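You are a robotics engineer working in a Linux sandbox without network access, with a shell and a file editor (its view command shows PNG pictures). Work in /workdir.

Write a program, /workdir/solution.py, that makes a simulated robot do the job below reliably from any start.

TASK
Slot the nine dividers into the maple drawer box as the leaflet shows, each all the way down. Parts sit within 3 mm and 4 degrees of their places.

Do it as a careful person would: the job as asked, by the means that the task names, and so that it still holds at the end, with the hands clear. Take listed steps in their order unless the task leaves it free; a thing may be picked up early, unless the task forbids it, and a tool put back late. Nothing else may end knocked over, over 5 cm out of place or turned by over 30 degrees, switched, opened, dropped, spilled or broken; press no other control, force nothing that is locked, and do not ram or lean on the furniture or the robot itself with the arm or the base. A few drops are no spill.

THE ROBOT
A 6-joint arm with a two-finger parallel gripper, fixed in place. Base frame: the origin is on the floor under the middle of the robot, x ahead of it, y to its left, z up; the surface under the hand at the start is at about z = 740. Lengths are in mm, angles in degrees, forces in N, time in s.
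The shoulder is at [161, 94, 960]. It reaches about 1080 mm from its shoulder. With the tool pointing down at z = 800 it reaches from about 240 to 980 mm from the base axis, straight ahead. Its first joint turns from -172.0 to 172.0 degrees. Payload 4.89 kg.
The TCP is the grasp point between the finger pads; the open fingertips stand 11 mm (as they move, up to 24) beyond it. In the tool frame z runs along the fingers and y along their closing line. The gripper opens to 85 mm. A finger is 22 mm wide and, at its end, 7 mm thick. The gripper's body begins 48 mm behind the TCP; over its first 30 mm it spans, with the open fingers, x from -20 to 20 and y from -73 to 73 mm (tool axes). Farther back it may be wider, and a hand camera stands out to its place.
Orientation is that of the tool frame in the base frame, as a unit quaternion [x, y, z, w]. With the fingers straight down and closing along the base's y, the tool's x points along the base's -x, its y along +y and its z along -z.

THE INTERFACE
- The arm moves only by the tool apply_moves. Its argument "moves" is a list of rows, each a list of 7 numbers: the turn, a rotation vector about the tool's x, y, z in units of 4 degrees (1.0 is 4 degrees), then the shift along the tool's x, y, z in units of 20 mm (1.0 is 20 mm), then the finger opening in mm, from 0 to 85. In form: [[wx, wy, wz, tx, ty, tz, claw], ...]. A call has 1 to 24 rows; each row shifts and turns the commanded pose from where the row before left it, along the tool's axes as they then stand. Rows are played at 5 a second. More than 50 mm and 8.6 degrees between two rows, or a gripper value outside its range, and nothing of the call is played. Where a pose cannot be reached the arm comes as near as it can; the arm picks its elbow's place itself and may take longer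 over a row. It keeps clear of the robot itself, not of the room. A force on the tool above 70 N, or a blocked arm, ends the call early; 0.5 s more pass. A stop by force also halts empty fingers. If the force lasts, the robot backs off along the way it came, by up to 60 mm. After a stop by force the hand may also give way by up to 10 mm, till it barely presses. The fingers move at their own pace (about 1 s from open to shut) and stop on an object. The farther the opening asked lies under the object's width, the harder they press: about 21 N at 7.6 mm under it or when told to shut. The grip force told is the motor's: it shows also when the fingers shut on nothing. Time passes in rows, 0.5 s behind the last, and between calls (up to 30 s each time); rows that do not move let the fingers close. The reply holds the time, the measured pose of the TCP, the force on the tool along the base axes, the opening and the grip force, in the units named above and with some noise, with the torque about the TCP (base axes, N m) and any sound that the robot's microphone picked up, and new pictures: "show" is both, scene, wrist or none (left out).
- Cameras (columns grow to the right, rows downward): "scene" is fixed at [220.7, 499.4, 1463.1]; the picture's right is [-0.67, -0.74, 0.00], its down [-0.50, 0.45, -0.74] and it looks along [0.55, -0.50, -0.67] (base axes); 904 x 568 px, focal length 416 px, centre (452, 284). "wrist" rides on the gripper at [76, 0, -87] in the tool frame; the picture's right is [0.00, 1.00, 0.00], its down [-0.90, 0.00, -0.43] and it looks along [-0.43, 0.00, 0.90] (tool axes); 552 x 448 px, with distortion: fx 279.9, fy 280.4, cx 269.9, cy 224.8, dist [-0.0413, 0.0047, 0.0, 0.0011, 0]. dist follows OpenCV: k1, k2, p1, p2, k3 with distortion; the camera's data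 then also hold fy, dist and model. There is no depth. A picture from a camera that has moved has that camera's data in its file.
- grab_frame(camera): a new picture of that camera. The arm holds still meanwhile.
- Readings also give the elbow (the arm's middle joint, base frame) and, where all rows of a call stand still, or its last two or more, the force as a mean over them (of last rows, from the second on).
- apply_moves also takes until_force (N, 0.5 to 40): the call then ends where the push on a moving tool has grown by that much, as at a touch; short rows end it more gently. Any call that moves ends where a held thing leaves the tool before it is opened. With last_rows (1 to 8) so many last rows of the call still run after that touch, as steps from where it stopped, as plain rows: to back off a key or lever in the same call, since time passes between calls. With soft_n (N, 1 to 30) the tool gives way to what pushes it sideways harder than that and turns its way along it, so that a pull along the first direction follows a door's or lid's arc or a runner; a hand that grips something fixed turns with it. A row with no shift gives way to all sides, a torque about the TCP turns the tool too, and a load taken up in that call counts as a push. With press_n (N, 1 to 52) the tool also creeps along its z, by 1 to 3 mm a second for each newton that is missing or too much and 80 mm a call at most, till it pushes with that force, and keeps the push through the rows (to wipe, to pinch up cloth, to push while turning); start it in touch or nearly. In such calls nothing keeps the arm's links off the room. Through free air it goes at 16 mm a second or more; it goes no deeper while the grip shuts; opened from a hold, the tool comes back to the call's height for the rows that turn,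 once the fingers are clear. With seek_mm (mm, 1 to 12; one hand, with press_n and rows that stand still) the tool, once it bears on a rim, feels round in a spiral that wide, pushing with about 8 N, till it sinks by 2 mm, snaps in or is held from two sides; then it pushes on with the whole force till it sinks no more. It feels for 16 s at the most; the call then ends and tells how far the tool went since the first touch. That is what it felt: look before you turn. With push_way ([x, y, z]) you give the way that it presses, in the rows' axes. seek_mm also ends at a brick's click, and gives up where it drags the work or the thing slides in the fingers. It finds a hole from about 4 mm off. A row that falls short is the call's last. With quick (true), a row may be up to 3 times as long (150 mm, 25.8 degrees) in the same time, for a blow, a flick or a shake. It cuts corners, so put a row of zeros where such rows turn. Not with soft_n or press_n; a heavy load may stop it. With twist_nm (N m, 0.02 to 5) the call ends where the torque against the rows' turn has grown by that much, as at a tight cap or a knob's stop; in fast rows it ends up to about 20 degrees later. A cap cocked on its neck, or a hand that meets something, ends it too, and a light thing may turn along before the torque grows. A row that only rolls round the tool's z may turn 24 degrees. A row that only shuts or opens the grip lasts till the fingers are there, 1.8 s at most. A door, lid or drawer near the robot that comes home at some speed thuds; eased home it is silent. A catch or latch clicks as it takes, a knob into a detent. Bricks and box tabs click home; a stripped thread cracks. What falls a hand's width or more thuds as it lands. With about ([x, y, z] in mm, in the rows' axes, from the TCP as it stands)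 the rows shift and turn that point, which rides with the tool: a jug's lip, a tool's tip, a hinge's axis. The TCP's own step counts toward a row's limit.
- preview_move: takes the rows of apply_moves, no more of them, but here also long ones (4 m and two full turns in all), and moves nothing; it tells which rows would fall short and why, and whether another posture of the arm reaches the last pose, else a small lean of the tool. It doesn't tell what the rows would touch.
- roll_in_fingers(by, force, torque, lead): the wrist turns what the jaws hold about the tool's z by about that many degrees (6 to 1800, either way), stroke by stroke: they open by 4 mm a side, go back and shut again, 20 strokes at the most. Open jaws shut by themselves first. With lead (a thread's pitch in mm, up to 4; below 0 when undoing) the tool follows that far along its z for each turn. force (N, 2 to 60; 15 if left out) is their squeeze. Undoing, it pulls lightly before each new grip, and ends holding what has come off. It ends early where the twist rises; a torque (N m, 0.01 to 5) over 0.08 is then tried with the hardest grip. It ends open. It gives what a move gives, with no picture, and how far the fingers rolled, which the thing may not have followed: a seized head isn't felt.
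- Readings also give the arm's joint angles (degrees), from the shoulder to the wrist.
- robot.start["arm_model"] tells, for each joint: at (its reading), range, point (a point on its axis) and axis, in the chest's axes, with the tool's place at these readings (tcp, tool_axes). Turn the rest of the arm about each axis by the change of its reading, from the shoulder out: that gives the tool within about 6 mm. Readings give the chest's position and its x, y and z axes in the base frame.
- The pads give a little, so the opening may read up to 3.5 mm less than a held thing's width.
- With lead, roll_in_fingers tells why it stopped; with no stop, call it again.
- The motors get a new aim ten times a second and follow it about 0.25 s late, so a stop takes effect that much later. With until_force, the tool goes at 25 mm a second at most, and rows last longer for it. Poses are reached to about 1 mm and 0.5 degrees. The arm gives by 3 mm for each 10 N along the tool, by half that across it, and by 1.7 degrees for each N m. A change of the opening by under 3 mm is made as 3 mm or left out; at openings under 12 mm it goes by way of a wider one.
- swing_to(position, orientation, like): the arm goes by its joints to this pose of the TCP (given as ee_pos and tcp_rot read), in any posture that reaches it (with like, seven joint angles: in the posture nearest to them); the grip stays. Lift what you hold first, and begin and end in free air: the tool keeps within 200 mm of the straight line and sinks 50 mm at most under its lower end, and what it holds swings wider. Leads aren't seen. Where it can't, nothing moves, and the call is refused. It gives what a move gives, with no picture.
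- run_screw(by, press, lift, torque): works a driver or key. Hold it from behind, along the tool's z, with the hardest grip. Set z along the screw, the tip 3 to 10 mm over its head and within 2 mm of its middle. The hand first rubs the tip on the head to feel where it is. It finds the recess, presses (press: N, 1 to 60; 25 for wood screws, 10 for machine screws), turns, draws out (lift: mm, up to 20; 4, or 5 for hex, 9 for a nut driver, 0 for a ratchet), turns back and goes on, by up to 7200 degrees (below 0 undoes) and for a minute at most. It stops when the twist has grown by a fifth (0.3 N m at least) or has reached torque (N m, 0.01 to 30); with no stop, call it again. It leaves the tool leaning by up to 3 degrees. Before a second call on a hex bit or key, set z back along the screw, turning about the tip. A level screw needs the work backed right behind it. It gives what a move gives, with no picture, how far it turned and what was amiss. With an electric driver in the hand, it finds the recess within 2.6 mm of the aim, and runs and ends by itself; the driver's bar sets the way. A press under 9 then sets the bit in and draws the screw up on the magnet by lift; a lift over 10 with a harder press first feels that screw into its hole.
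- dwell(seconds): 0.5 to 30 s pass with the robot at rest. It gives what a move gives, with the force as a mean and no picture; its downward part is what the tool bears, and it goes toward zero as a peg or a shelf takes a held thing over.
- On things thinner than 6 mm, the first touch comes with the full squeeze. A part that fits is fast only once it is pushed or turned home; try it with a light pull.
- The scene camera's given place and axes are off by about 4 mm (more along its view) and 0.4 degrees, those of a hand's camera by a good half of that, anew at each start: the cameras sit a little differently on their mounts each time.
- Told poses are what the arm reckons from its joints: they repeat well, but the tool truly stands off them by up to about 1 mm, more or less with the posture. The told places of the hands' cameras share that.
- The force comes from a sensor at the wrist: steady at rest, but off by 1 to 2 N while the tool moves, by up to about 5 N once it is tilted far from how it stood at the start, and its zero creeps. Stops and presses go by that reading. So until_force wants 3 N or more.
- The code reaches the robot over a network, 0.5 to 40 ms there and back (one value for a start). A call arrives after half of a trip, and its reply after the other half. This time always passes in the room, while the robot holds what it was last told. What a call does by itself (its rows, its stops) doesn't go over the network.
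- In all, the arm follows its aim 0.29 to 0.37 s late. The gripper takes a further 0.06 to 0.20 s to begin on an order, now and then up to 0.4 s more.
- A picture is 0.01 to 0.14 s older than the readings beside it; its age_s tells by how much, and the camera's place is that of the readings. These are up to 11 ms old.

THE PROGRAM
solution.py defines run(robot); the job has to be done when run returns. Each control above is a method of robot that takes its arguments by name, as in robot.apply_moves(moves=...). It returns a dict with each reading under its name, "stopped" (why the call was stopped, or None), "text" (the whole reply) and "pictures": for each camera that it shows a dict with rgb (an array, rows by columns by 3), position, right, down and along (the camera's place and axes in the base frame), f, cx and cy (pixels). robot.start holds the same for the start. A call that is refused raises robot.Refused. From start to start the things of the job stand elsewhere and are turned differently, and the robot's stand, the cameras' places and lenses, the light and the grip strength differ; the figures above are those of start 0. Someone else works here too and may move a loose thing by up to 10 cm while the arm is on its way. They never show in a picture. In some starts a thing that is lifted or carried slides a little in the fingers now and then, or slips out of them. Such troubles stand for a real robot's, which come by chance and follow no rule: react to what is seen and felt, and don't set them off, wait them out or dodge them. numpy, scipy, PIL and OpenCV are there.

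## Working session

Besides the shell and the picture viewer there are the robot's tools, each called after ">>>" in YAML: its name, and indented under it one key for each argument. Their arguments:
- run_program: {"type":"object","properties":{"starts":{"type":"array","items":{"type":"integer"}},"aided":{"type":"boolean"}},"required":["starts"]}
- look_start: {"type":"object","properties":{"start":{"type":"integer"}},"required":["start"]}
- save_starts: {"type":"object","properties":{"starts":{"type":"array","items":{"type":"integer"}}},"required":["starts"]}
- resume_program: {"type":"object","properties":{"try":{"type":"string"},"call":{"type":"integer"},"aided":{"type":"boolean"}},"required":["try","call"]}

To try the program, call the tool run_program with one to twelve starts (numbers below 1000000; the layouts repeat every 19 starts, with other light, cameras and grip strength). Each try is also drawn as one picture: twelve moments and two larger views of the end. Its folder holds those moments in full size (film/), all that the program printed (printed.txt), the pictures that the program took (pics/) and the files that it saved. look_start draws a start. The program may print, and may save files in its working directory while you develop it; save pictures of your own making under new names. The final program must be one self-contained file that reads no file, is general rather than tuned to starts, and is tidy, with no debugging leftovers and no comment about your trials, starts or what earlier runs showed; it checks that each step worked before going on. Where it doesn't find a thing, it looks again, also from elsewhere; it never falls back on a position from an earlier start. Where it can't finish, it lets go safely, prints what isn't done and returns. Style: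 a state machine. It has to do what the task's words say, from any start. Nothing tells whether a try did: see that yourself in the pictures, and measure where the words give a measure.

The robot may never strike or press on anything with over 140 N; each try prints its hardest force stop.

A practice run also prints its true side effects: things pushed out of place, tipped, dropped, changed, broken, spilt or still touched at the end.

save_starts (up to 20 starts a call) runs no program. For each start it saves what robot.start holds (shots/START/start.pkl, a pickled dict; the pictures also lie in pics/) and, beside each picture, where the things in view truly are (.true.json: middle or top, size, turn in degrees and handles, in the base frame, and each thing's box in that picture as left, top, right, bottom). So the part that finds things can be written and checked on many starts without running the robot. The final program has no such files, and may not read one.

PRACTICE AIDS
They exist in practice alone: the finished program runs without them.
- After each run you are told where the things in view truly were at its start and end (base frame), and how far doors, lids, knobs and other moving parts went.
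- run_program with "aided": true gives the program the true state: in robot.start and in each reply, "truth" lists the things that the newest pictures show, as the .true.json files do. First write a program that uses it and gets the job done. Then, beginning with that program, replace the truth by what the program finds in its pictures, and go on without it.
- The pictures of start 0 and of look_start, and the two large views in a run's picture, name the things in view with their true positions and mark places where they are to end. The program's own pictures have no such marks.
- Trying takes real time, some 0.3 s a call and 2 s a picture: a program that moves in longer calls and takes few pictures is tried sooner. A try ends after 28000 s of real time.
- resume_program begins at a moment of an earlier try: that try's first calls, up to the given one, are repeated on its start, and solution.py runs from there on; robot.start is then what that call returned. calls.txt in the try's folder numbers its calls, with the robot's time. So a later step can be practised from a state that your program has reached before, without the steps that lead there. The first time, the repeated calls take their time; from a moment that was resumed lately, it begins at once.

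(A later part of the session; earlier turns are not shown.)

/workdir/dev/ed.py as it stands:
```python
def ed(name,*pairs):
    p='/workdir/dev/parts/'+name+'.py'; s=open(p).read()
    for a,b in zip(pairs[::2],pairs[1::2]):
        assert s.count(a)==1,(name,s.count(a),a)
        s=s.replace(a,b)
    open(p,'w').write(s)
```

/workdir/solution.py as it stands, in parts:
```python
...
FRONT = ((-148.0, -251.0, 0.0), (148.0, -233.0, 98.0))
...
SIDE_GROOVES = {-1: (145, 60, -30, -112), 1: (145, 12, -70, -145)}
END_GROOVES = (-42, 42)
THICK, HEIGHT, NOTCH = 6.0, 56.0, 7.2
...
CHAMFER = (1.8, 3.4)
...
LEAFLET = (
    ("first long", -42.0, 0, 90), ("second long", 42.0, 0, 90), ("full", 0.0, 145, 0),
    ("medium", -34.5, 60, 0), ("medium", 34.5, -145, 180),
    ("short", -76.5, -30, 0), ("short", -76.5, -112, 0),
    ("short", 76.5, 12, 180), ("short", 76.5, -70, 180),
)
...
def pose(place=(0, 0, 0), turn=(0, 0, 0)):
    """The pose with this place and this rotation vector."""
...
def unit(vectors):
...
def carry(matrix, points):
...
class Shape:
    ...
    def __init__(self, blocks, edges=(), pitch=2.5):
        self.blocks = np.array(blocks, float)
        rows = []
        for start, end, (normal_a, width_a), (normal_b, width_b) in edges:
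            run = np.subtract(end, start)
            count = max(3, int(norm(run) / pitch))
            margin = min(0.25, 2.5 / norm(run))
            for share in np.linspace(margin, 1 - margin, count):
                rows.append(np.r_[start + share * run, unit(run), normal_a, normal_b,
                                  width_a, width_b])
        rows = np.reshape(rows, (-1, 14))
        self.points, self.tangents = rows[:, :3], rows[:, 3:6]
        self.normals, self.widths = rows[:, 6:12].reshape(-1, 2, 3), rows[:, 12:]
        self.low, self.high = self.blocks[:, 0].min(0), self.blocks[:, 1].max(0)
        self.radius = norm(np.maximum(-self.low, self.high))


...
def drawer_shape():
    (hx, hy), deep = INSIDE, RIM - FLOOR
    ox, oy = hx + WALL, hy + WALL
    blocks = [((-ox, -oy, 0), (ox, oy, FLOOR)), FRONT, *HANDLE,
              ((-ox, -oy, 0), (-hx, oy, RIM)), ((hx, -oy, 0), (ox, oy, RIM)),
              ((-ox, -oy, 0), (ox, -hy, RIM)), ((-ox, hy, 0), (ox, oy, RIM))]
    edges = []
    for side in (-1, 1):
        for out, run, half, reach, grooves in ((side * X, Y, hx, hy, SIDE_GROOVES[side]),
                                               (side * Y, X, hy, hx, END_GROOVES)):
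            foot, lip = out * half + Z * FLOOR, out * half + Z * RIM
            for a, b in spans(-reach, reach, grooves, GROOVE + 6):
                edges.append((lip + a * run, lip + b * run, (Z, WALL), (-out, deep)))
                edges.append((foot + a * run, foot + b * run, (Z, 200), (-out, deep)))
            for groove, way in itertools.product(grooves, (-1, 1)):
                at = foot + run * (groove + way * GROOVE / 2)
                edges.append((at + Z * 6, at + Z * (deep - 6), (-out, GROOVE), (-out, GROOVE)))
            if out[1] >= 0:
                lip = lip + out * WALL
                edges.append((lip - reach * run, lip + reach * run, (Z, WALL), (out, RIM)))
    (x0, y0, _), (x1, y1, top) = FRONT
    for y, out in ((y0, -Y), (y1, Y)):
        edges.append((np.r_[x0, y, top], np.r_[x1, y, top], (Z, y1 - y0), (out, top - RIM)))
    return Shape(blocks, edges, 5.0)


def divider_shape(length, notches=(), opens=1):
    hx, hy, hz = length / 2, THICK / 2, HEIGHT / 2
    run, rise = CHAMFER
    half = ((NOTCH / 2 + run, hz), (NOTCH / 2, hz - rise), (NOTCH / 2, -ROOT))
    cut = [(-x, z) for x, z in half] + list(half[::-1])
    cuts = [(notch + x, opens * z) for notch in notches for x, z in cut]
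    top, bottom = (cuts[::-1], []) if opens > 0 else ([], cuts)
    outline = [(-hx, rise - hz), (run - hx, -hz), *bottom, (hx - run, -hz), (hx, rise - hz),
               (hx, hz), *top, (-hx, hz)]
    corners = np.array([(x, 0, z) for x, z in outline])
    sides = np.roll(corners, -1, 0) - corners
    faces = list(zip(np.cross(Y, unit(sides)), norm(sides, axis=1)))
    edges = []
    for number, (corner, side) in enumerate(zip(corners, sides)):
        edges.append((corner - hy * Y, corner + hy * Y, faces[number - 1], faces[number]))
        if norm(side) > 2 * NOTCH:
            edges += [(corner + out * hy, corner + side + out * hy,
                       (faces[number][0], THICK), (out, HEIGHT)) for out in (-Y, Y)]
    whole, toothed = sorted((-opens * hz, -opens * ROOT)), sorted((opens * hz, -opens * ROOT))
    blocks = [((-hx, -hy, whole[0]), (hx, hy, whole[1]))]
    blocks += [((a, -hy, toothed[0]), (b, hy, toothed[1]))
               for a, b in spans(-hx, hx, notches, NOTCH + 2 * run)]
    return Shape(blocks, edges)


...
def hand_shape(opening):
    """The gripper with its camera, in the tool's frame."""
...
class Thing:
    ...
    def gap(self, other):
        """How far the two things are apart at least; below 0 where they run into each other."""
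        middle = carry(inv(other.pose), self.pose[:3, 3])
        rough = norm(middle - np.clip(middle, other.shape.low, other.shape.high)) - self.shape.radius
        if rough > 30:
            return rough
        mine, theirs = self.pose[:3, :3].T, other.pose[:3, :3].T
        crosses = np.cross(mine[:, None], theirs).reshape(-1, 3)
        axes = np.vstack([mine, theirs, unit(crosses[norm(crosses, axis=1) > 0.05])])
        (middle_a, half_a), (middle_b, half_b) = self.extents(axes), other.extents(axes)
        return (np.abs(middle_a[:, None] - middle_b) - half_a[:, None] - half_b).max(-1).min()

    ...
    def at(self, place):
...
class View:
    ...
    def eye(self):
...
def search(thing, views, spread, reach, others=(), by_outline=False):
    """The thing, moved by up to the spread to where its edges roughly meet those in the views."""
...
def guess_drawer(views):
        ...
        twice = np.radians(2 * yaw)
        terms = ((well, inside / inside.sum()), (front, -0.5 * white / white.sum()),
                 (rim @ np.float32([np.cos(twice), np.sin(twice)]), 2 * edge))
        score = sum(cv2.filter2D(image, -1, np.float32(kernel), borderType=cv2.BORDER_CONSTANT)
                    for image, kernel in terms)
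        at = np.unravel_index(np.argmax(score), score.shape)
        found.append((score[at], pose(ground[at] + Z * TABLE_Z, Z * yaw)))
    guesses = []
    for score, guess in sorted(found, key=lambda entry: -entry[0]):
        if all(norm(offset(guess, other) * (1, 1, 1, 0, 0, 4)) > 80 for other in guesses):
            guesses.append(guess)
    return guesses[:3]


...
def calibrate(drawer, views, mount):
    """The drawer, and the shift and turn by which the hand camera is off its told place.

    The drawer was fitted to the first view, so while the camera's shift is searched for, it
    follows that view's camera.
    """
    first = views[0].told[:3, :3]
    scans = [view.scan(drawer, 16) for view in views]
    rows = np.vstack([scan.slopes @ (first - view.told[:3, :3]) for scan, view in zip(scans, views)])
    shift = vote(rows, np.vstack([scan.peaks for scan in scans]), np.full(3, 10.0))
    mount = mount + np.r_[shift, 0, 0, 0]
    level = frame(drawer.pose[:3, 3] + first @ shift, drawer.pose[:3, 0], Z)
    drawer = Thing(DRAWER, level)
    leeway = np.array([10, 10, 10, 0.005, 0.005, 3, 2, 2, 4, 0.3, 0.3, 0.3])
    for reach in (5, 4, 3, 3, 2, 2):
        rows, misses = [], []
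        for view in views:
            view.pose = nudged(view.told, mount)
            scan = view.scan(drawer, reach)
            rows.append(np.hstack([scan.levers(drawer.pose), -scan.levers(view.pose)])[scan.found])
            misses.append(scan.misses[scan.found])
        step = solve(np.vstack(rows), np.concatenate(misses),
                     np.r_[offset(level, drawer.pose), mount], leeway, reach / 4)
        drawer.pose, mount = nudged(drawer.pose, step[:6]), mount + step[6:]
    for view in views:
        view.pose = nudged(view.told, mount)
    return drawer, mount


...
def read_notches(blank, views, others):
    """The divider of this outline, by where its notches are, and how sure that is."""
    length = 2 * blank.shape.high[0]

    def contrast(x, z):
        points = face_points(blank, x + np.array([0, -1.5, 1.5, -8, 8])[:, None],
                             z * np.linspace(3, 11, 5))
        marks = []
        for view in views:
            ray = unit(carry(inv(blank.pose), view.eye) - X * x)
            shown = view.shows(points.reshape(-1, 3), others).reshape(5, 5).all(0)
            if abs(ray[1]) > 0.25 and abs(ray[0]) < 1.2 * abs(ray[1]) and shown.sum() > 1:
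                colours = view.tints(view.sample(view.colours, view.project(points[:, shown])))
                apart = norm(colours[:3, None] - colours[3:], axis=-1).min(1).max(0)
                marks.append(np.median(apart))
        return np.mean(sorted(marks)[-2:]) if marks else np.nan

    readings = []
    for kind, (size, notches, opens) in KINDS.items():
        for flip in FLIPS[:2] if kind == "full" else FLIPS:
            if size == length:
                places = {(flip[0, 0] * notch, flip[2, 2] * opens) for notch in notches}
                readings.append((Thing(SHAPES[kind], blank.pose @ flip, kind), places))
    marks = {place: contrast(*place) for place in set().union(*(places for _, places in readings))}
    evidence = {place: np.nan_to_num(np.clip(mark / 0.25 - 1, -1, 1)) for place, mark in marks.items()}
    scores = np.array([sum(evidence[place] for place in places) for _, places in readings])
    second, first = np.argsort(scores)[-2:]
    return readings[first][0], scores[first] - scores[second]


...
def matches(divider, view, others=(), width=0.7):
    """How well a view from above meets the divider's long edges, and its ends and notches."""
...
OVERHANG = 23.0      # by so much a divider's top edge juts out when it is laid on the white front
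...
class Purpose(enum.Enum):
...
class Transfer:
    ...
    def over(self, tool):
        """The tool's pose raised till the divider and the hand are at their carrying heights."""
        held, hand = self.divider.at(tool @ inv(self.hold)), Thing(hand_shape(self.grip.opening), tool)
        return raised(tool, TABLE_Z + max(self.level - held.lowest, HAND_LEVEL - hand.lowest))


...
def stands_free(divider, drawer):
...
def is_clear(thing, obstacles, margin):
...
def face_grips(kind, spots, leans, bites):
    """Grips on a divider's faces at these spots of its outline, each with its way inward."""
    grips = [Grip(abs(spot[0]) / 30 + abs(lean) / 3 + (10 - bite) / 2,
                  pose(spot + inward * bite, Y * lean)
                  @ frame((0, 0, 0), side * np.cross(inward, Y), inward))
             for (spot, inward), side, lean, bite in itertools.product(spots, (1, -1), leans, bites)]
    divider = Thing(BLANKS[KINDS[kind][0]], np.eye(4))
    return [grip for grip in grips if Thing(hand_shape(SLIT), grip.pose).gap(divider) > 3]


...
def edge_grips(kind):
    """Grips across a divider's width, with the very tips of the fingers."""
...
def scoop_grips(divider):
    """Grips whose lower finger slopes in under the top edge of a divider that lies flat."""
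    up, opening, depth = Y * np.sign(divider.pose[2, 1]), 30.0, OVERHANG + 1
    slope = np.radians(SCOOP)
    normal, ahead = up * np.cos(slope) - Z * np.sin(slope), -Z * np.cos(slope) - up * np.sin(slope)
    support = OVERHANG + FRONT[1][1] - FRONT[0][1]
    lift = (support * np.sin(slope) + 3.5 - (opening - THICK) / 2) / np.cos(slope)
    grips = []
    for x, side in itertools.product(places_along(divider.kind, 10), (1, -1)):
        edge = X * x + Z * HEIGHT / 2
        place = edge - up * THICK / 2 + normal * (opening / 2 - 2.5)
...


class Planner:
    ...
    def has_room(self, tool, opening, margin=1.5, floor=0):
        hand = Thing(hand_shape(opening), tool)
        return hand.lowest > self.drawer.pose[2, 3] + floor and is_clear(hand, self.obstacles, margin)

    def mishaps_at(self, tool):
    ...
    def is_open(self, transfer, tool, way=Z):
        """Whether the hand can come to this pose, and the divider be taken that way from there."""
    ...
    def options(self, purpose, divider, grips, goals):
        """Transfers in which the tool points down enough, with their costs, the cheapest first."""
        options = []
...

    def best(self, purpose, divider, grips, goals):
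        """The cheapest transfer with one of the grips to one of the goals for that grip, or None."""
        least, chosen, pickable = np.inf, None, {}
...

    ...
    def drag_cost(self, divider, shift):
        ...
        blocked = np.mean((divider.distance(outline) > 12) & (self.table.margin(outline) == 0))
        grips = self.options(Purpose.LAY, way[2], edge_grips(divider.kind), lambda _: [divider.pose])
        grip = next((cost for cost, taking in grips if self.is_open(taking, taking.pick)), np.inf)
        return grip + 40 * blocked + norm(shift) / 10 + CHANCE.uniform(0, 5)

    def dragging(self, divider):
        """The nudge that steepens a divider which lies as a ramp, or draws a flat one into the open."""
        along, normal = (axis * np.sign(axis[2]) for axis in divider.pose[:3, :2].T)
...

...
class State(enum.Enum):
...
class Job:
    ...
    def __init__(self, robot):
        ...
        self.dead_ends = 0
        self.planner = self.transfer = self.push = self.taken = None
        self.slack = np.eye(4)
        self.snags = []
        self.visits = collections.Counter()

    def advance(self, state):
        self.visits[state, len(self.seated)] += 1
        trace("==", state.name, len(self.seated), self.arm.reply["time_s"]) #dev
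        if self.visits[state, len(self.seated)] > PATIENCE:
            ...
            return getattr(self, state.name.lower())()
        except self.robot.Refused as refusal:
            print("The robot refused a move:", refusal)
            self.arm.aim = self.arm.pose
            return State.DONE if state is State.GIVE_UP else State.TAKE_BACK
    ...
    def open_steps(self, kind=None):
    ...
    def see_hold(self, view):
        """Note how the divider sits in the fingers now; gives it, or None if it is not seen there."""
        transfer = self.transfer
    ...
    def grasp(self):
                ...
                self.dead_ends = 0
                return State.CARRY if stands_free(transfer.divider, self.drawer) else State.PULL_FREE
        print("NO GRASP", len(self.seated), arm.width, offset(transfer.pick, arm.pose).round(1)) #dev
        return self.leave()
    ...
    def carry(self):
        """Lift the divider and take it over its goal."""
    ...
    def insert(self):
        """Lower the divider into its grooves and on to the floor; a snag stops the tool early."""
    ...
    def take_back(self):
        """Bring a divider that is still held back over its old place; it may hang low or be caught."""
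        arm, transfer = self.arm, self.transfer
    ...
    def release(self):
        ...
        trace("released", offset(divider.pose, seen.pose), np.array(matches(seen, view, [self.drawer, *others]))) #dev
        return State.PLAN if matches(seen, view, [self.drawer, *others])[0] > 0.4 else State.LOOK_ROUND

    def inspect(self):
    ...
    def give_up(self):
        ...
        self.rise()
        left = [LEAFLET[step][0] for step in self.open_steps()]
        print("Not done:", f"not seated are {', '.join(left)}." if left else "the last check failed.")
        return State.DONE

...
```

```bash
cd /workdir && cp -r dev/parts dev/parts_v022 && python3 dev/build.py final && cat > dev/lint.py <<'EOF'
import ast,sys,collections,builtins,re
src=open('/workdir/solution.py').read(); tree=ast.parse(src)
for n,l in enumerate(src.splitlines(),1):
    if len(l)>100: print('LONG',n,len(l),l.strip()[:70])
    if l!=l.rstrip(): print('TRAIL',n)
    if re.search(r'trace|truth|#dev|pickle|open\(',l) and 'is_open(' not in l: print('DEV',n,l)
loads=collections.Counter(n.id for n in ast.walk(tree) if isinstance(n,ast.Name) and isinstance(n.ctx,ast.Load))
attrs=collections.Counter(n.attr for n in ast.walk(tree) if isinstance(n,ast.Attribute) and isinstance(n.ctx,ast.Load))
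stored=set(n.attr for n in ast.walk(tree) if isinstance(n,ast.Attribute) and isinstance(n.ctx,ast.Store))
print('unused attrs',[a for a in stored if not attrs[a]])
top=set()
for n in tree.body:
    if isinstance(n,(ast.FunctionDef,ast.ClassDef)): top.add(n.name)
    elif isinstance(n,ast.Assign): top|={m.id for t in n.targets for m in ast.walk(t) if isinstance(m,ast.Name)}
    elif isinstance(n,(ast.Import,ast.ImportFrom)): top|={(a.asname or a.name) for a in n.names}
print('unused top',[t for t in top if not loads[t]])
for c in tree.body:
    if isinstance(c,ast.ClassDef):
        print(c.name,'unused methods',[f.name for f in c.body if isinstance(f,ast.FunctionDef) and not attrs[f.name] and not f.name.startswith('__')])
def funcs(b):
    for n in b:
        if isinstance(n,ast.FunctionDef): yield n
        elif isinstance(n,ast.ClassDef): yield from funcs(n.body)
for f in funcs(tree.body):
    st={n.id for n in ast.walk(f) if isinstance(n,ast.Name) and isinstance(n.ctx,ast.Store)}|{a.arg for a in ast.walk(f) if isinstance(a,ast.arg)}|{g.name for g in ast.walk(f) if isinstance(g,ast.FunctionDef) and g is not f}|{h.name for h in ast.walk(f) if isinstance(h,ast.ExceptHandler)}
    ld={n.id for n in ast.walk(f) if isinstance(n,ast.Name) and isinstance(n.ctx,ast.Load)}
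    if st-ld-{'_','self'}: print('unused in',f.name,st-ld-{'_','self'})
    if ld-st-top-set(dir(builtins)): print('UNDEFINED in',f.name,ld-st-top-set(dir(builtins)))
    if st&top: print('shadows in',f.name,st&top)
print([ (n,l.strip()) for n,l in enumerate(src.splitlines(),1) if 'print(' in l])
EOF
python3 dev/lint.py; grep -n "#" solution.py | cut -c1-130
```

```text
1918 lines
LONG 251 101 rough = norm(middle - np.clip(middle, other.shape.low, other.shape.hig
LONG 535 101 rows = np.vstack([scan.slopes @ (first - view.told[:3, :3]) for scan, 
LONG 759 103 evidence = {place: np.nan_to_num(np.clip(mark / 0.25 - 1, -1, 1)) for 
LONG 1130 103 held, hand = self.divider.at(tool @ inv(self.hold)), Thing(hand_shape(
LONG 1206 101 for (spot, inward), side, lean, bite in itertools.product(spots, (1, -
LONG 1269 102 return hand.lowest > self.drawer.pose[2, 3] + floor and is_clear(hand,
LONG 1327 101 """The cheapest transfer with one of the grips to one of the goals for
LONG 1436 101 grips = self.options(Purpose.LAY, way[2], edge_grips(divider.kind), la
LONG 1441 104 """The nudge that steepens a divider which lies as a ramp, or draws a 
LONG 1481 102 RETRIES = ((1, 0), (-1, 0), (0.5, 1), (0.5, -1), (2, 0), (-2, 0))     
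LONG 1601 102 """Note how the divider sits in the fingers now; gives it, or None if 
LONG 1776 101 return State.CARRY if stands_free(transfer.divider, self.drawer) else 
LONG 1837 103 """Bring a divider that is still held back over its old place; it may 
LONG 1886 103 return State.PLAN if matches(seen, view, [self.drawer, *others])[0] > 
LONG 1911 102 print("Not done:", f"not seated are {', '.join(left)}." if left else "
unused attrs []
unused top []
Shape unused methods []
Thing unused methods []
View unused methods []
Scan unused methods []
Table unused methods []
Kinematics unused methods []
Arm unused methods []
Purpose unused methods []
Grip unused methods []
Transfer unused methods []
Nudge unused methods []
Planner unused methods []
State unused methods []
Job unused methods ['look_round', 'survey', 'look_closer', 'plan', 'make_room', 'locate', 'grasp', 'pull_free', 'carry', 'align', 'insert', 'release', 'inspect', 'give_up']
shadows in __init__ {'run'}
shadows in drawer_shape {'run'}
shadows in divider_shape {'run'}
shadows in scoop_grips {'support'}
[(1533, 'print("The robot refused a move:", refusal)'), (1901, 'print("All nine dividers are seated.")'), (1911, 'print("Not done:", f"not seated are {\', \'.join(left)}." if left else "the last check failed.")')]
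20:# ------------------------------------------------------------------ the kit and its leaflet
23:INSIDE = (122.0, 220.0)          # half sizes of the drawer's inside
32:ROOT = 0.5                       # a notch reaches this far beyond a divider's middle
35:# name: length, places of the notches, edge that they open to (1 top, -1 bottom)
44:# the leaflet's steps in their order: kind, x, y and turn in the drawer's frame
57:# ------------------------------------------------------------------------- poses and shapes
60:FLIPS = [np.diag([x, x * z, z, 1.0]) for x in (1, -1) for z in (1, -1)]     # keep an outline
275:# ----------------------------------------------------------------------------------- seeing
277:RED = 0.07      # what is this much redder than the table is a divider's wood
278:PLAIN = 0.04    # what is less red than this is none
279:STEP = 0.25     # pixels between the readings across an edge
903:# ----------------------------------------------------------------------------------- moving
930:    STRETCH = 0.032      # reach left, in mm for each square degree that the elbow is bent
931:    WRIST_HEIGHT = 170   # the wrist joints stay this far over the table
1076:# --------------------------------------------------------------------------------- planning
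1078:SLIT = 16.0          # opening with which the fingers pass over a divider's faces
1079:APPROACH = 42.0      # the hand comes to a grip from this far back along its fingers
1080:PULL = 28.0          # a fallen divider is drawn out by so much before it is lifted
1081:SCOOP = 32.0         # slope of the fingers that scoop a divider off a ledge
1082:OVERHANG = 23.0      # by so much a divider's top edge juts out when it is laid on the white front
1083:LEVELS = (RIM + 22, FRONT[1][2] + 20, FRONT[1][2] + 50)     # carrying heights over the table
1084:HAND_LEVEL = FRONT[1][2] + 18                               # the hand travels no lower
1085:LEAST_ROOM = 9.0     # what a plan has to leave to the joints
1086:RACK_HEIGHT = 22.0   # only a finger that feels its way goes lower
1087:# where down may lie for a leaning tool
1090:# behind the drawer, where the leaflet stands and leans back
1095:    SEAT = enum.auto()       # into its grooves
1096:    STAND = enum.auto()      # upright, to be taken again
1097:    LAY = enum.auto()        # flat on the white front, where fingers get under it
1098:    DISCARD = enum.auto()    # down, to be looked for anew
1108:    lift: float = 0.0            # a scooping hand rises by so much before it shuts
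1109:    entry: np.ndarray = None     # the tool's pose on the divider before that
1456:# ---------------------------------------------------------------------------------- the job
1458:# places of the hand camera round a point: the eye, the point looked at, and the camera's side
1479:HOVER = RIM - FLOOR + 4          # height over its seat at which a divider is lined up
1480:ENTERED = RIM - FLOOR - 10       # height at which its ends are in their grooves
1481:RETRIES = ((1, 0), (-1, 0), (0.5, 1), (0.5, -1), (2, 0), (-2, 0))     # along and across, after a snag
1482:SAG = 30                         # a divider that slid may hang this much lower
1483:PATIENCE = 24                    # visits to one state before another divider has to be seated
1514:        self.views = []              # of the latest look round
1515:        self.doubts = None           # places that need a closer look
1517:        self.seated = {}             # by the leaflet's steps
1518:        self.stands = []             # the dividers as they first stood in their racks
1519:        self.mishaps = []            # places at which a grasp failed
1537:    # -- helpers
1645:    # -- states
1666:        for step in self.open_steps()[:1]:      # a cross divider may have slid into its seat
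```

```bash
cd /workdir && python3 - <<'EOF'
import sys; sys.path.insert(0,'dev')
from ed import ed
ed('10_geometry',
'''        middle = carry(inv(other.pose), self.pose[:3, 3])
        rough = norm(middle - np.clip(middle, other.shape.low, other.shape.high)) - self.shape.radius
''','''        middle = carry(inv(other.pose), self.pose[:3, 3])
        nearest = np.clip(middle, other.shape.low, other.shape.high)
        rough = norm(middle - nearest) - self.shape.radius
''',
'''            run = np.subtract(end, start)
            count = max(3, int(norm(run) / pitch))
            margin = min(0.25, 2.5 / norm(run))
''','''            line = np.subtract(end, start)
            count = max(3, int(norm(line) / pitch))
            margin = min(0.25, 2.5 / norm(line))
''',
'''start + share * run, unit(run), normal_a''','''start + share * line, unit(line), normal_a''',
'''        for out, run, half, reach, grooves in ((side * X, Y, hx, hy, SIDE_GROOVES[side]),
                                               (side * Y, X, hy, hx, END_GROOVES)):''',
'''        for out, along, half, reach, grooves in ((side * X, Y, hx, hy, SIDE_GROOVES[side]),
                                                 (side * Y, X, hy, hx, END_GROOVES)):''',
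'''(lip + a * run, lip + b * run, (Z''','''(lip + a * along, lip + b * along, (Z''',
'''(foot + a * run, foot + b * run, (Z''','''(foot + a * along, foot + b * along, (Z''',
'''at = foot + run * (groove''','''at = foot + along * (groove''',
'''(lip - reach * run, lip + reach * run, (Z''','''(lip - reach * along, lip + reach * along, (Z''',
'''    run, rise = CHAMFER
    half = ((NOTCH / 2 + run, hz)''','''    flare, rise = CHAMFER
    half = ((NOTCH / 2 + flare, hz)''',
'''(run - hx, -hz), *bottom, (hx - run, -hz)''','''(flare - hx, -hz), *bottom, (hx - flare, -hz)''',
'''NOTCH + 2 * run)]''','''NOTCH + 2 * flare)]''')
ed('30_drawer',
'''    rows = np.vstack([scan.slopes @ (first - view.told[:3, :3]) for scan, view in zip(scans, views)])
''','''    rows = np.vstack([scan.slopes @ (first - view.told[:3, :3])
                      for scan, view in zip(scans, views)])
''',
'''    for score, guess in sorted(found, key''','''    for _, guess in sorted(found, key''')
ed('40_dividers',
'''    evidence = {place: np.nan_to_num(np.clip(mark / 0.25 - 1, -1, 1)) for place, mark in marks.items()}
''','''    evidence = {place: np.nan_to_num(np.clip(4 * mark - 1, -1, 1)) for place, mark in marks.items()}
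''')
ed('60_plan',
'''        held, hand = self.divider.at(tool @ inv(self.hold)), Thing(hand_shape(self.grip.opening), tool)
''','''        held = self.divider.at(tool @ inv(self.hold))
        hand = Thing(hand_shape(self.grip.opening), tool)
''',
'''             for (spot, inward), side, lean, bite in itertools.product(spots, (1, -1), leans, bites)]
''','''             for spot, inward in spots for side in (1, -1) for lean in leans for bite in bites]
''',
'''        return hand.lowest > self.drawer.pose[2, 3] + floor and is_clear(hand, self.obstacles, margin)
''','''        return (hand.lowest > self.drawer.pose[2, 3] + floor
                and is_clear(hand, self.obstacles, margin))
''',
'''"""The cheapest transfer with one of the grips to one of the goals for that grip, or None."""''',
'''"""The cheapest transfer with one of the grips to a goal for that grip, or None."""''',
'''        grips = self.options(Purpose.LAY, way[2], edge_grips(divider.kind), lambda _: [divider.pose])
        grip = next((cost for cost, taking in grips if self.is_open(taking, taking.pick)), np.inf)
        return grip + 40''','''        options = self.options(Purpose.LAY, way[2], edge_grips(divider.kind),
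                               lambda _: [divider.pose])
        costs = (cost for cost, transfer in options if self.is_open(transfer, transfer.pick))
        return next(costs, np.inf) + 40''',
'''"""The nudge that steepens a divider which lies as a ramp, or draws a flat one into the open."""''',
'''"""The nudge that steepens a divider lying as a ramp, or draws a flat one into the open."""''',
'''    support = OVERHANG + FRONT[1][1] - FRONT[0][1]
    lift = (support * np.sin''','''    pivot = OVERHANG + FRONT[1][1] - FRONT[0][1]
    lift = (pivot * np.sin''',
'''        """Transfers in which the tool points down enough, with their costs, the cheapest first."""''',
'''        """Transfers with the tool down and a grip not given up, with their costs, cheapest first."""'''.replace("Transfers with the tool down and a grip not given up, with their costs, cheapest first.","Transfers that are worth a try, with their costs, the cheapest first."))
ed('70_job',
'''RETRIES = ((1, 0), (-1, 0), (0.5, 1), (0.5, -1), (2, 0), (-2, 0))     # along and across, after a snag
SAG = 30                         # a divider that slid may hang this much lower
PATIENCE = 24                    # visits to one state before another divider has to be seated
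''','''SAG = 30                         # a divider that slid may hang this much lower
PATIENCE = 24                    # visits to one state before another divider has to be seated
# shifts along and across a divider, one after each snag
RETRIES = ((1, 0), (-1, 0), (0.5, 1), (0.5, -1), (2, 0), (-2, 0))
''',
'''"""Note how the divider sits in the fingers now; gives it, or None if it is not seen there."""''',
'''"""Note how the divider sits in the fingers; gives it, or None if it is not seen there."""''',
'''                return State.CARRY if stands_free(transfer.divider, self.drawer) else State.PULL_FREE
''','''                free = stands_free(transfer.divider, self.drawer)
                return State.CARRY if free else State.PULL_FREE
''',
'''"""Bring a divider that is still held back over its old place; it may hang low or be caught."""''',
'''"""Bring a divider that is still held back to its old place; it may hang low or catch."""''',
'''        return State.PLAN if matches(seen, view, [self.drawer, *others])[0] > 0.4 else State.LOOK_ROUND
''','''        sides, _ = matches(seen, view, [self.drawer, *others])
        return State.PLAN if sides > 0.4 else State.LOOK_ROUND
''',
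'''        left = [LEAFLET[step][0] for step in self.open_steps()]
        print("Not done:", f"not seated are {', '.join(left)}." if left else "the last check failed.")
''','''        left = ", ".join(LEAFLET[step][0] for step in self.open_steps())
        print(f"Not done: still to seat are {left}." if left else "Not done: the last check failed.")
'''.replace('f"Not done: still to seat are {left}." if left else "Not done: the last check failed."','"Not done:", f"not seated are {left}." if left else "the last check failed."'),
'''        except self.robot.Refused as refusal:
            print("The robot refused a move:", refusal)
''','''        except (self.robot.Refused, ValueError) as trouble:
            print(f"{state.name} was broken off: {trouble}")
''',
'''        self.mishaps = []            # places at which a grasp failed
''','''        self.mishaps = []            # places of failed grasps and of nudges
''',
'''        self.planner = self.transfer = self.push = self.taken = None
        self.slack = np.eye(4)
        self.snags = []
''','''        self.planner = self.transfer = self.push = None
        self.taken = None            # the tool's pose and hold as the held divider was grasped
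        self.slack = np.eye(4)       # how the arm's reckoning is off the drawer
        self.snags = []              # which way the held divider tipped at each snag
''',
'''    def advance(self, state):
''','''    def advance(self, state):
        """Run one state and give the next."""
''')
EOF
python3 dev/build.py final && python3 dev/lint.py && sed -n 1456,1660p solution.py
```

```text
1928 lines
unused attrs []
unused top ['run']
Shape unused methods []
Thing unused methods []
View unused methods []
Scan unused methods []
Table unused methods []
Kinematics unused methods []
Arm unused methods []
Purpose unused methods []
Grip unused methods []
Transfer unused methods []
Nudge unused methods []
Planner unused methods []
State unused methods []
Job unused methods ['look_round', 'survey', 'look_closer', 'plan', 'make_room', 'locate', 'grasp', 'pull_free', 'carry', 'align', 'insert', 'release', 'inspect', 'give_up']
[(1541, 'print(f"{state.name} was broken off: {trouble}")'), (1911, 'print("All nine dividers are seated.")'), (1921, 'print("Not done:", f"not seated are {left}." if left else "the last check failed.")')]
        xs = divider.shape.high[0] * np.array([0, -0.25, 0.25, 0, 0, -0.75, 0.75])
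        spots = face_points(divider, xs, np.array([0, 0, 0, -14, 14, 0, 0])) + normal * THICK / 2
        return next(filter(None, (self.nudge(spots, 4, 4, shift) for shift in shifts)), None)


# ---------------------------------------------------------------------------------- the job

# places of the hand camera round a point: the eye, the point looked at, and the camera's side
OVERHEAD = (((-80, 0, 370), (-30, 0), -X),)
ROUND = (
    ((-60, -230, 370), (-30, -300), -X), ((-40, -400, 370), (20, -400), -X),
    ((-90, -560, 330), (-40, -330), -X), ((-230, -380, 370), (-150, -350), -X),
    ((-220, -130, 370), (-190, -100), -X), ((-350, 0, 330), (-130, 0), -X),
    ((-220, 130, 370), (-190, 100), -X), ((-230, 380, 370), (-150, 350), -X),
    ((-90, 560, 330), (-40, 330), -X), ((-40, 370, 370), (20, 370), -X),
    ((-60, 200, 370), (-30, 280), -X), ((-20, 150, 330), (-20, 60), Y),
    ((-20, -150, 330), (-20, -60), -Y),
)
CLOSE = (
    ((-10, -150, 260), (0, 0), -Y), ((-170, -30, 250), (0, 0), -X),
    ((-20, 0, 280), (10, 0), -X), ((-10, 150, 260), (0, 0), Y),
)
INSPECTION = (
    ((-20, -230, 280), (-20, -60), -Y), ((-200, -100, 270), (-20, -80), -X),
    ((-200, 100, 270), (-20, 80), -X), ((-20, 230, 280), (-20, 60), Y),
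)
OUTSKIRTS = ((150, -400), (-150, -600), (-280, 0), (0, 0), (-150, 600), (150, 400))

HOVER = RIM - FLOOR + 4          # height over its seat at which a divider is lined up
ENTERED = RIM - FLOOR - 10       # height at which its ends are in their grooves
SAG = 30                         # a divider that slid may hang this much lower
PATIENCE = 24                    # visits to one state before another divider has to be seated
# shifts along and across a divider, one after each snag
RETRIES = ((1, 0), (-1, 0), (0.5, 1), (0.5, -1), (2, 0), (-2, 0))


class State(enum.Enum):
    LOOK_ROUND = enum.auto()
    SURVEY = enum.auto()
    LOOK_CLOSER = enum.auto()
    PLAN = enum.auto()
    MAKE_ROOM = enum.auto()
    NUDGE = enum.auto()
    LOCATE = enum.auto()
    GRASP = enum.auto()
    PULL_FREE = enum.auto()
    CARRY = enum.auto()
    ALIGN = enum.auto()
    INSERT = enum.auto()
    TAKE_BACK = enum.auto()
    SET_DOWN = enum.auto()
    RELEASE = enum.auto()
    INSPECT = enum.auto()
    GIVE_UP = enum.auto()
    DONE = enum.auto()


class Job:
    """The state machine: each state is a method that acts, checks, and names the next state."""

    def __init__(self, robot):
        self.robot = robot
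        self.arm = Arm(robot)
        self.table = self.drawer = None
        self.views = []              # of the latest look round
        self.doubts = None           # places that need a closer look
        self.loose = []
        self.seated = {}             # by the leaflet's steps
        self.stands = []             # the dividers as they first stood in their racks
        self.mishaps = []            # places of failed grasps and of nudges
        self.dead_ends = 0
        self.planner = self.transfer = self.push = None
        self.taken = None            # the tool's pose and hold as the held divider was grasped
        self.slack = np.eye(4)       # how the arm's reckoning is off the drawer
        self.snags = []              # which way the held divider tipped at each snag
        self.visits = collections.Counter()

    def advance(self, state):
        """Run one state and give the next."""
        self.visits[state, len(self.seated)] += 1
        if self.visits[state, len(self.seated)] > PATIENCE:
            state = State.GIVE_UP
        try:
            return getattr(self, state.name.lower())()
        except (self.robot.Refused, ValueError) as trouble:
            print(f"{state.name} was broken off: {trouble}")
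            self.arm.aim = self.arm.pose
            return State.DONE if state is State.GIVE_UP else State.TAKE_BACK

    # -- helpers

    @property
    def holding(self):
        return (self.taken is not None and self.arm.opening == 0
                and self.transfer.grip.span / 2 < self.arm.width < self.transfer.grip.span + 4)

    def besides(self, divider):
        """All known dividers but this one."""
        return [other for other in (*self.seated.values(), *self.loose) if other is not divider]

    def open_steps(self, kind=None):
        return [step for step, (name, *_) in enumerate(LEAFLET)
                if step not in self.seated and kind in (None, name)]

    def plan_for(self, divider):
        self.planner = Planner(self.arm, self.table, self.drawer, self.besides(divider),
                               self.stands, self.mishaps)
        return self.planner

    def dead_end(self):
        """With no move to make, look again a few times before giving up."""
        self.dead_ends += 1
        return State.LOOK_ROUND if self.dead_ends < 3 else State.GIVE_UP

    def aloft(self, tool):
        """The tool's pose, raised if need be till the hand is above the things on the table."""
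        ceiling = max([TABLE_Z + HAND_LEVEL, *(divider.highest + 12 for divider in self.loose)])
        return raised(tool, max(0, ceiling - Thing(hand_shape(self.arm.opening), tool).lowest))

    def rise(self):
        if norm(self.aloft(self.arm.aim) - self.arm.aim) > 4:
            self.arm.go(self.aloft(self.arm.aim))

    def let_go(self, look=False):
        """Open the fingers, draw them off the divider and rise."""
        self.arm.rest(self.transfer.grip.opening)
        self.taken = None
        self.arm.go(self.arm.aim @ pose(-Z * APPROACH), pace=20)
        self.arm.go(self.aloft(self.arm.aim), look=look)

    def leave(self):
        """Let go of a divider that cannot be taken by this grip, and look anew."""
        self.mishaps.append(self.transfer.pick[:3, 3])
        self.let_go()
        return State.LOOK_ROUND

    def look(self, middle, stations, drawer):
        """Views of the hand camera from these places round a point on the table."""
        self.rise()
        views = []
        for eye, target, side in stations:
            tool = self.arm.viewpoint(middle + eye, middle + (*target, 0), side, backstage(drawer))
            if tool is not None and self.arm.travel(tool, 0):
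                views.append(self.arm.view())
        return views

    def drawer_guesses(self):
        if self.drawer:
            yield self.drawer.pose
        scene = View(self.robot.grab_frame(camera="scene")["pictures"]["scene"])
        yield from guess_drawer([scene, self.arm.view()])

    def see_hold(self, view):
        """Note how the divider sits in the fingers; gives it, or None if it is not seen there."""
        transfer = self.transfer
        tool = view.pose @ inv(self.arm.camera)
        held, score = see_held(transfer.divider.at(tool @ inv(transfer.hold)), view, tool)
        if not self.holding or score < 0.55:
            return None
        transfer.hold = inv(held.pose) @ tool
        return held

    def bear(self, tool, course=None):
        """Carry the divider to this pose of the tool; tells whether it got there, still held."""
        arrived = self.arm.go(tool, course, look=self.transfer.purpose is Purpose.SEAT)
        return arrived and self.holding

    def lift(self):
        """Raise the divider to its carrying height: higher if it slid, or to see it better."""
        arm, transfer = self.arm, self.transfer
        tool = transfer.over(arm.aim)
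        for _ in range(4):
            if not self.bear(tool):
                break
            if transfer.purpose is Purpose.SEAT and not self.see_hold(arm.view()):
                tool = raised(arm.aim, 20)
            elif (transfer.over(arm.aim) - arm.aim)[2, 3] > 3:
                tool = transfer.over(arm.aim)
            else:
                return True
        return False

    def see_drawer(self, view, held):
        """Note by how much the arm's reckoning is off the drawer here; tells whether it is seen."""
        first, others = view.pose, [*self.besides(held), held]
        register(view, self.drawer, others)
        self.slack = first @ inv(view.pose)
        return support(self.drawer, [view], others) > 0.6

    def tool_for(self, height):
        """The tool's pose that holds the divider this high over its seat, shifted after a snag."""
        along, across = 0, 0
        if self.snags:
            along, across = RETRIES[(len(self.snags) - 1) % len(RETRIES)]
            along *= -self.snags[0]
        return self.slack @ self.transfer.goal @ pose((along, across, height)) @ self.transfer.hold

    # -- states

    def look_round(self):
        """Find the drawer, look at the table from all round it, and calibrate the hand camera."""
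        for guess in self.drawer_guesses():
            views = self.look(guess[:3, 3], OVERHEAD, guess)
            drawer = views and find_drawer(views)
            if drawer:
```

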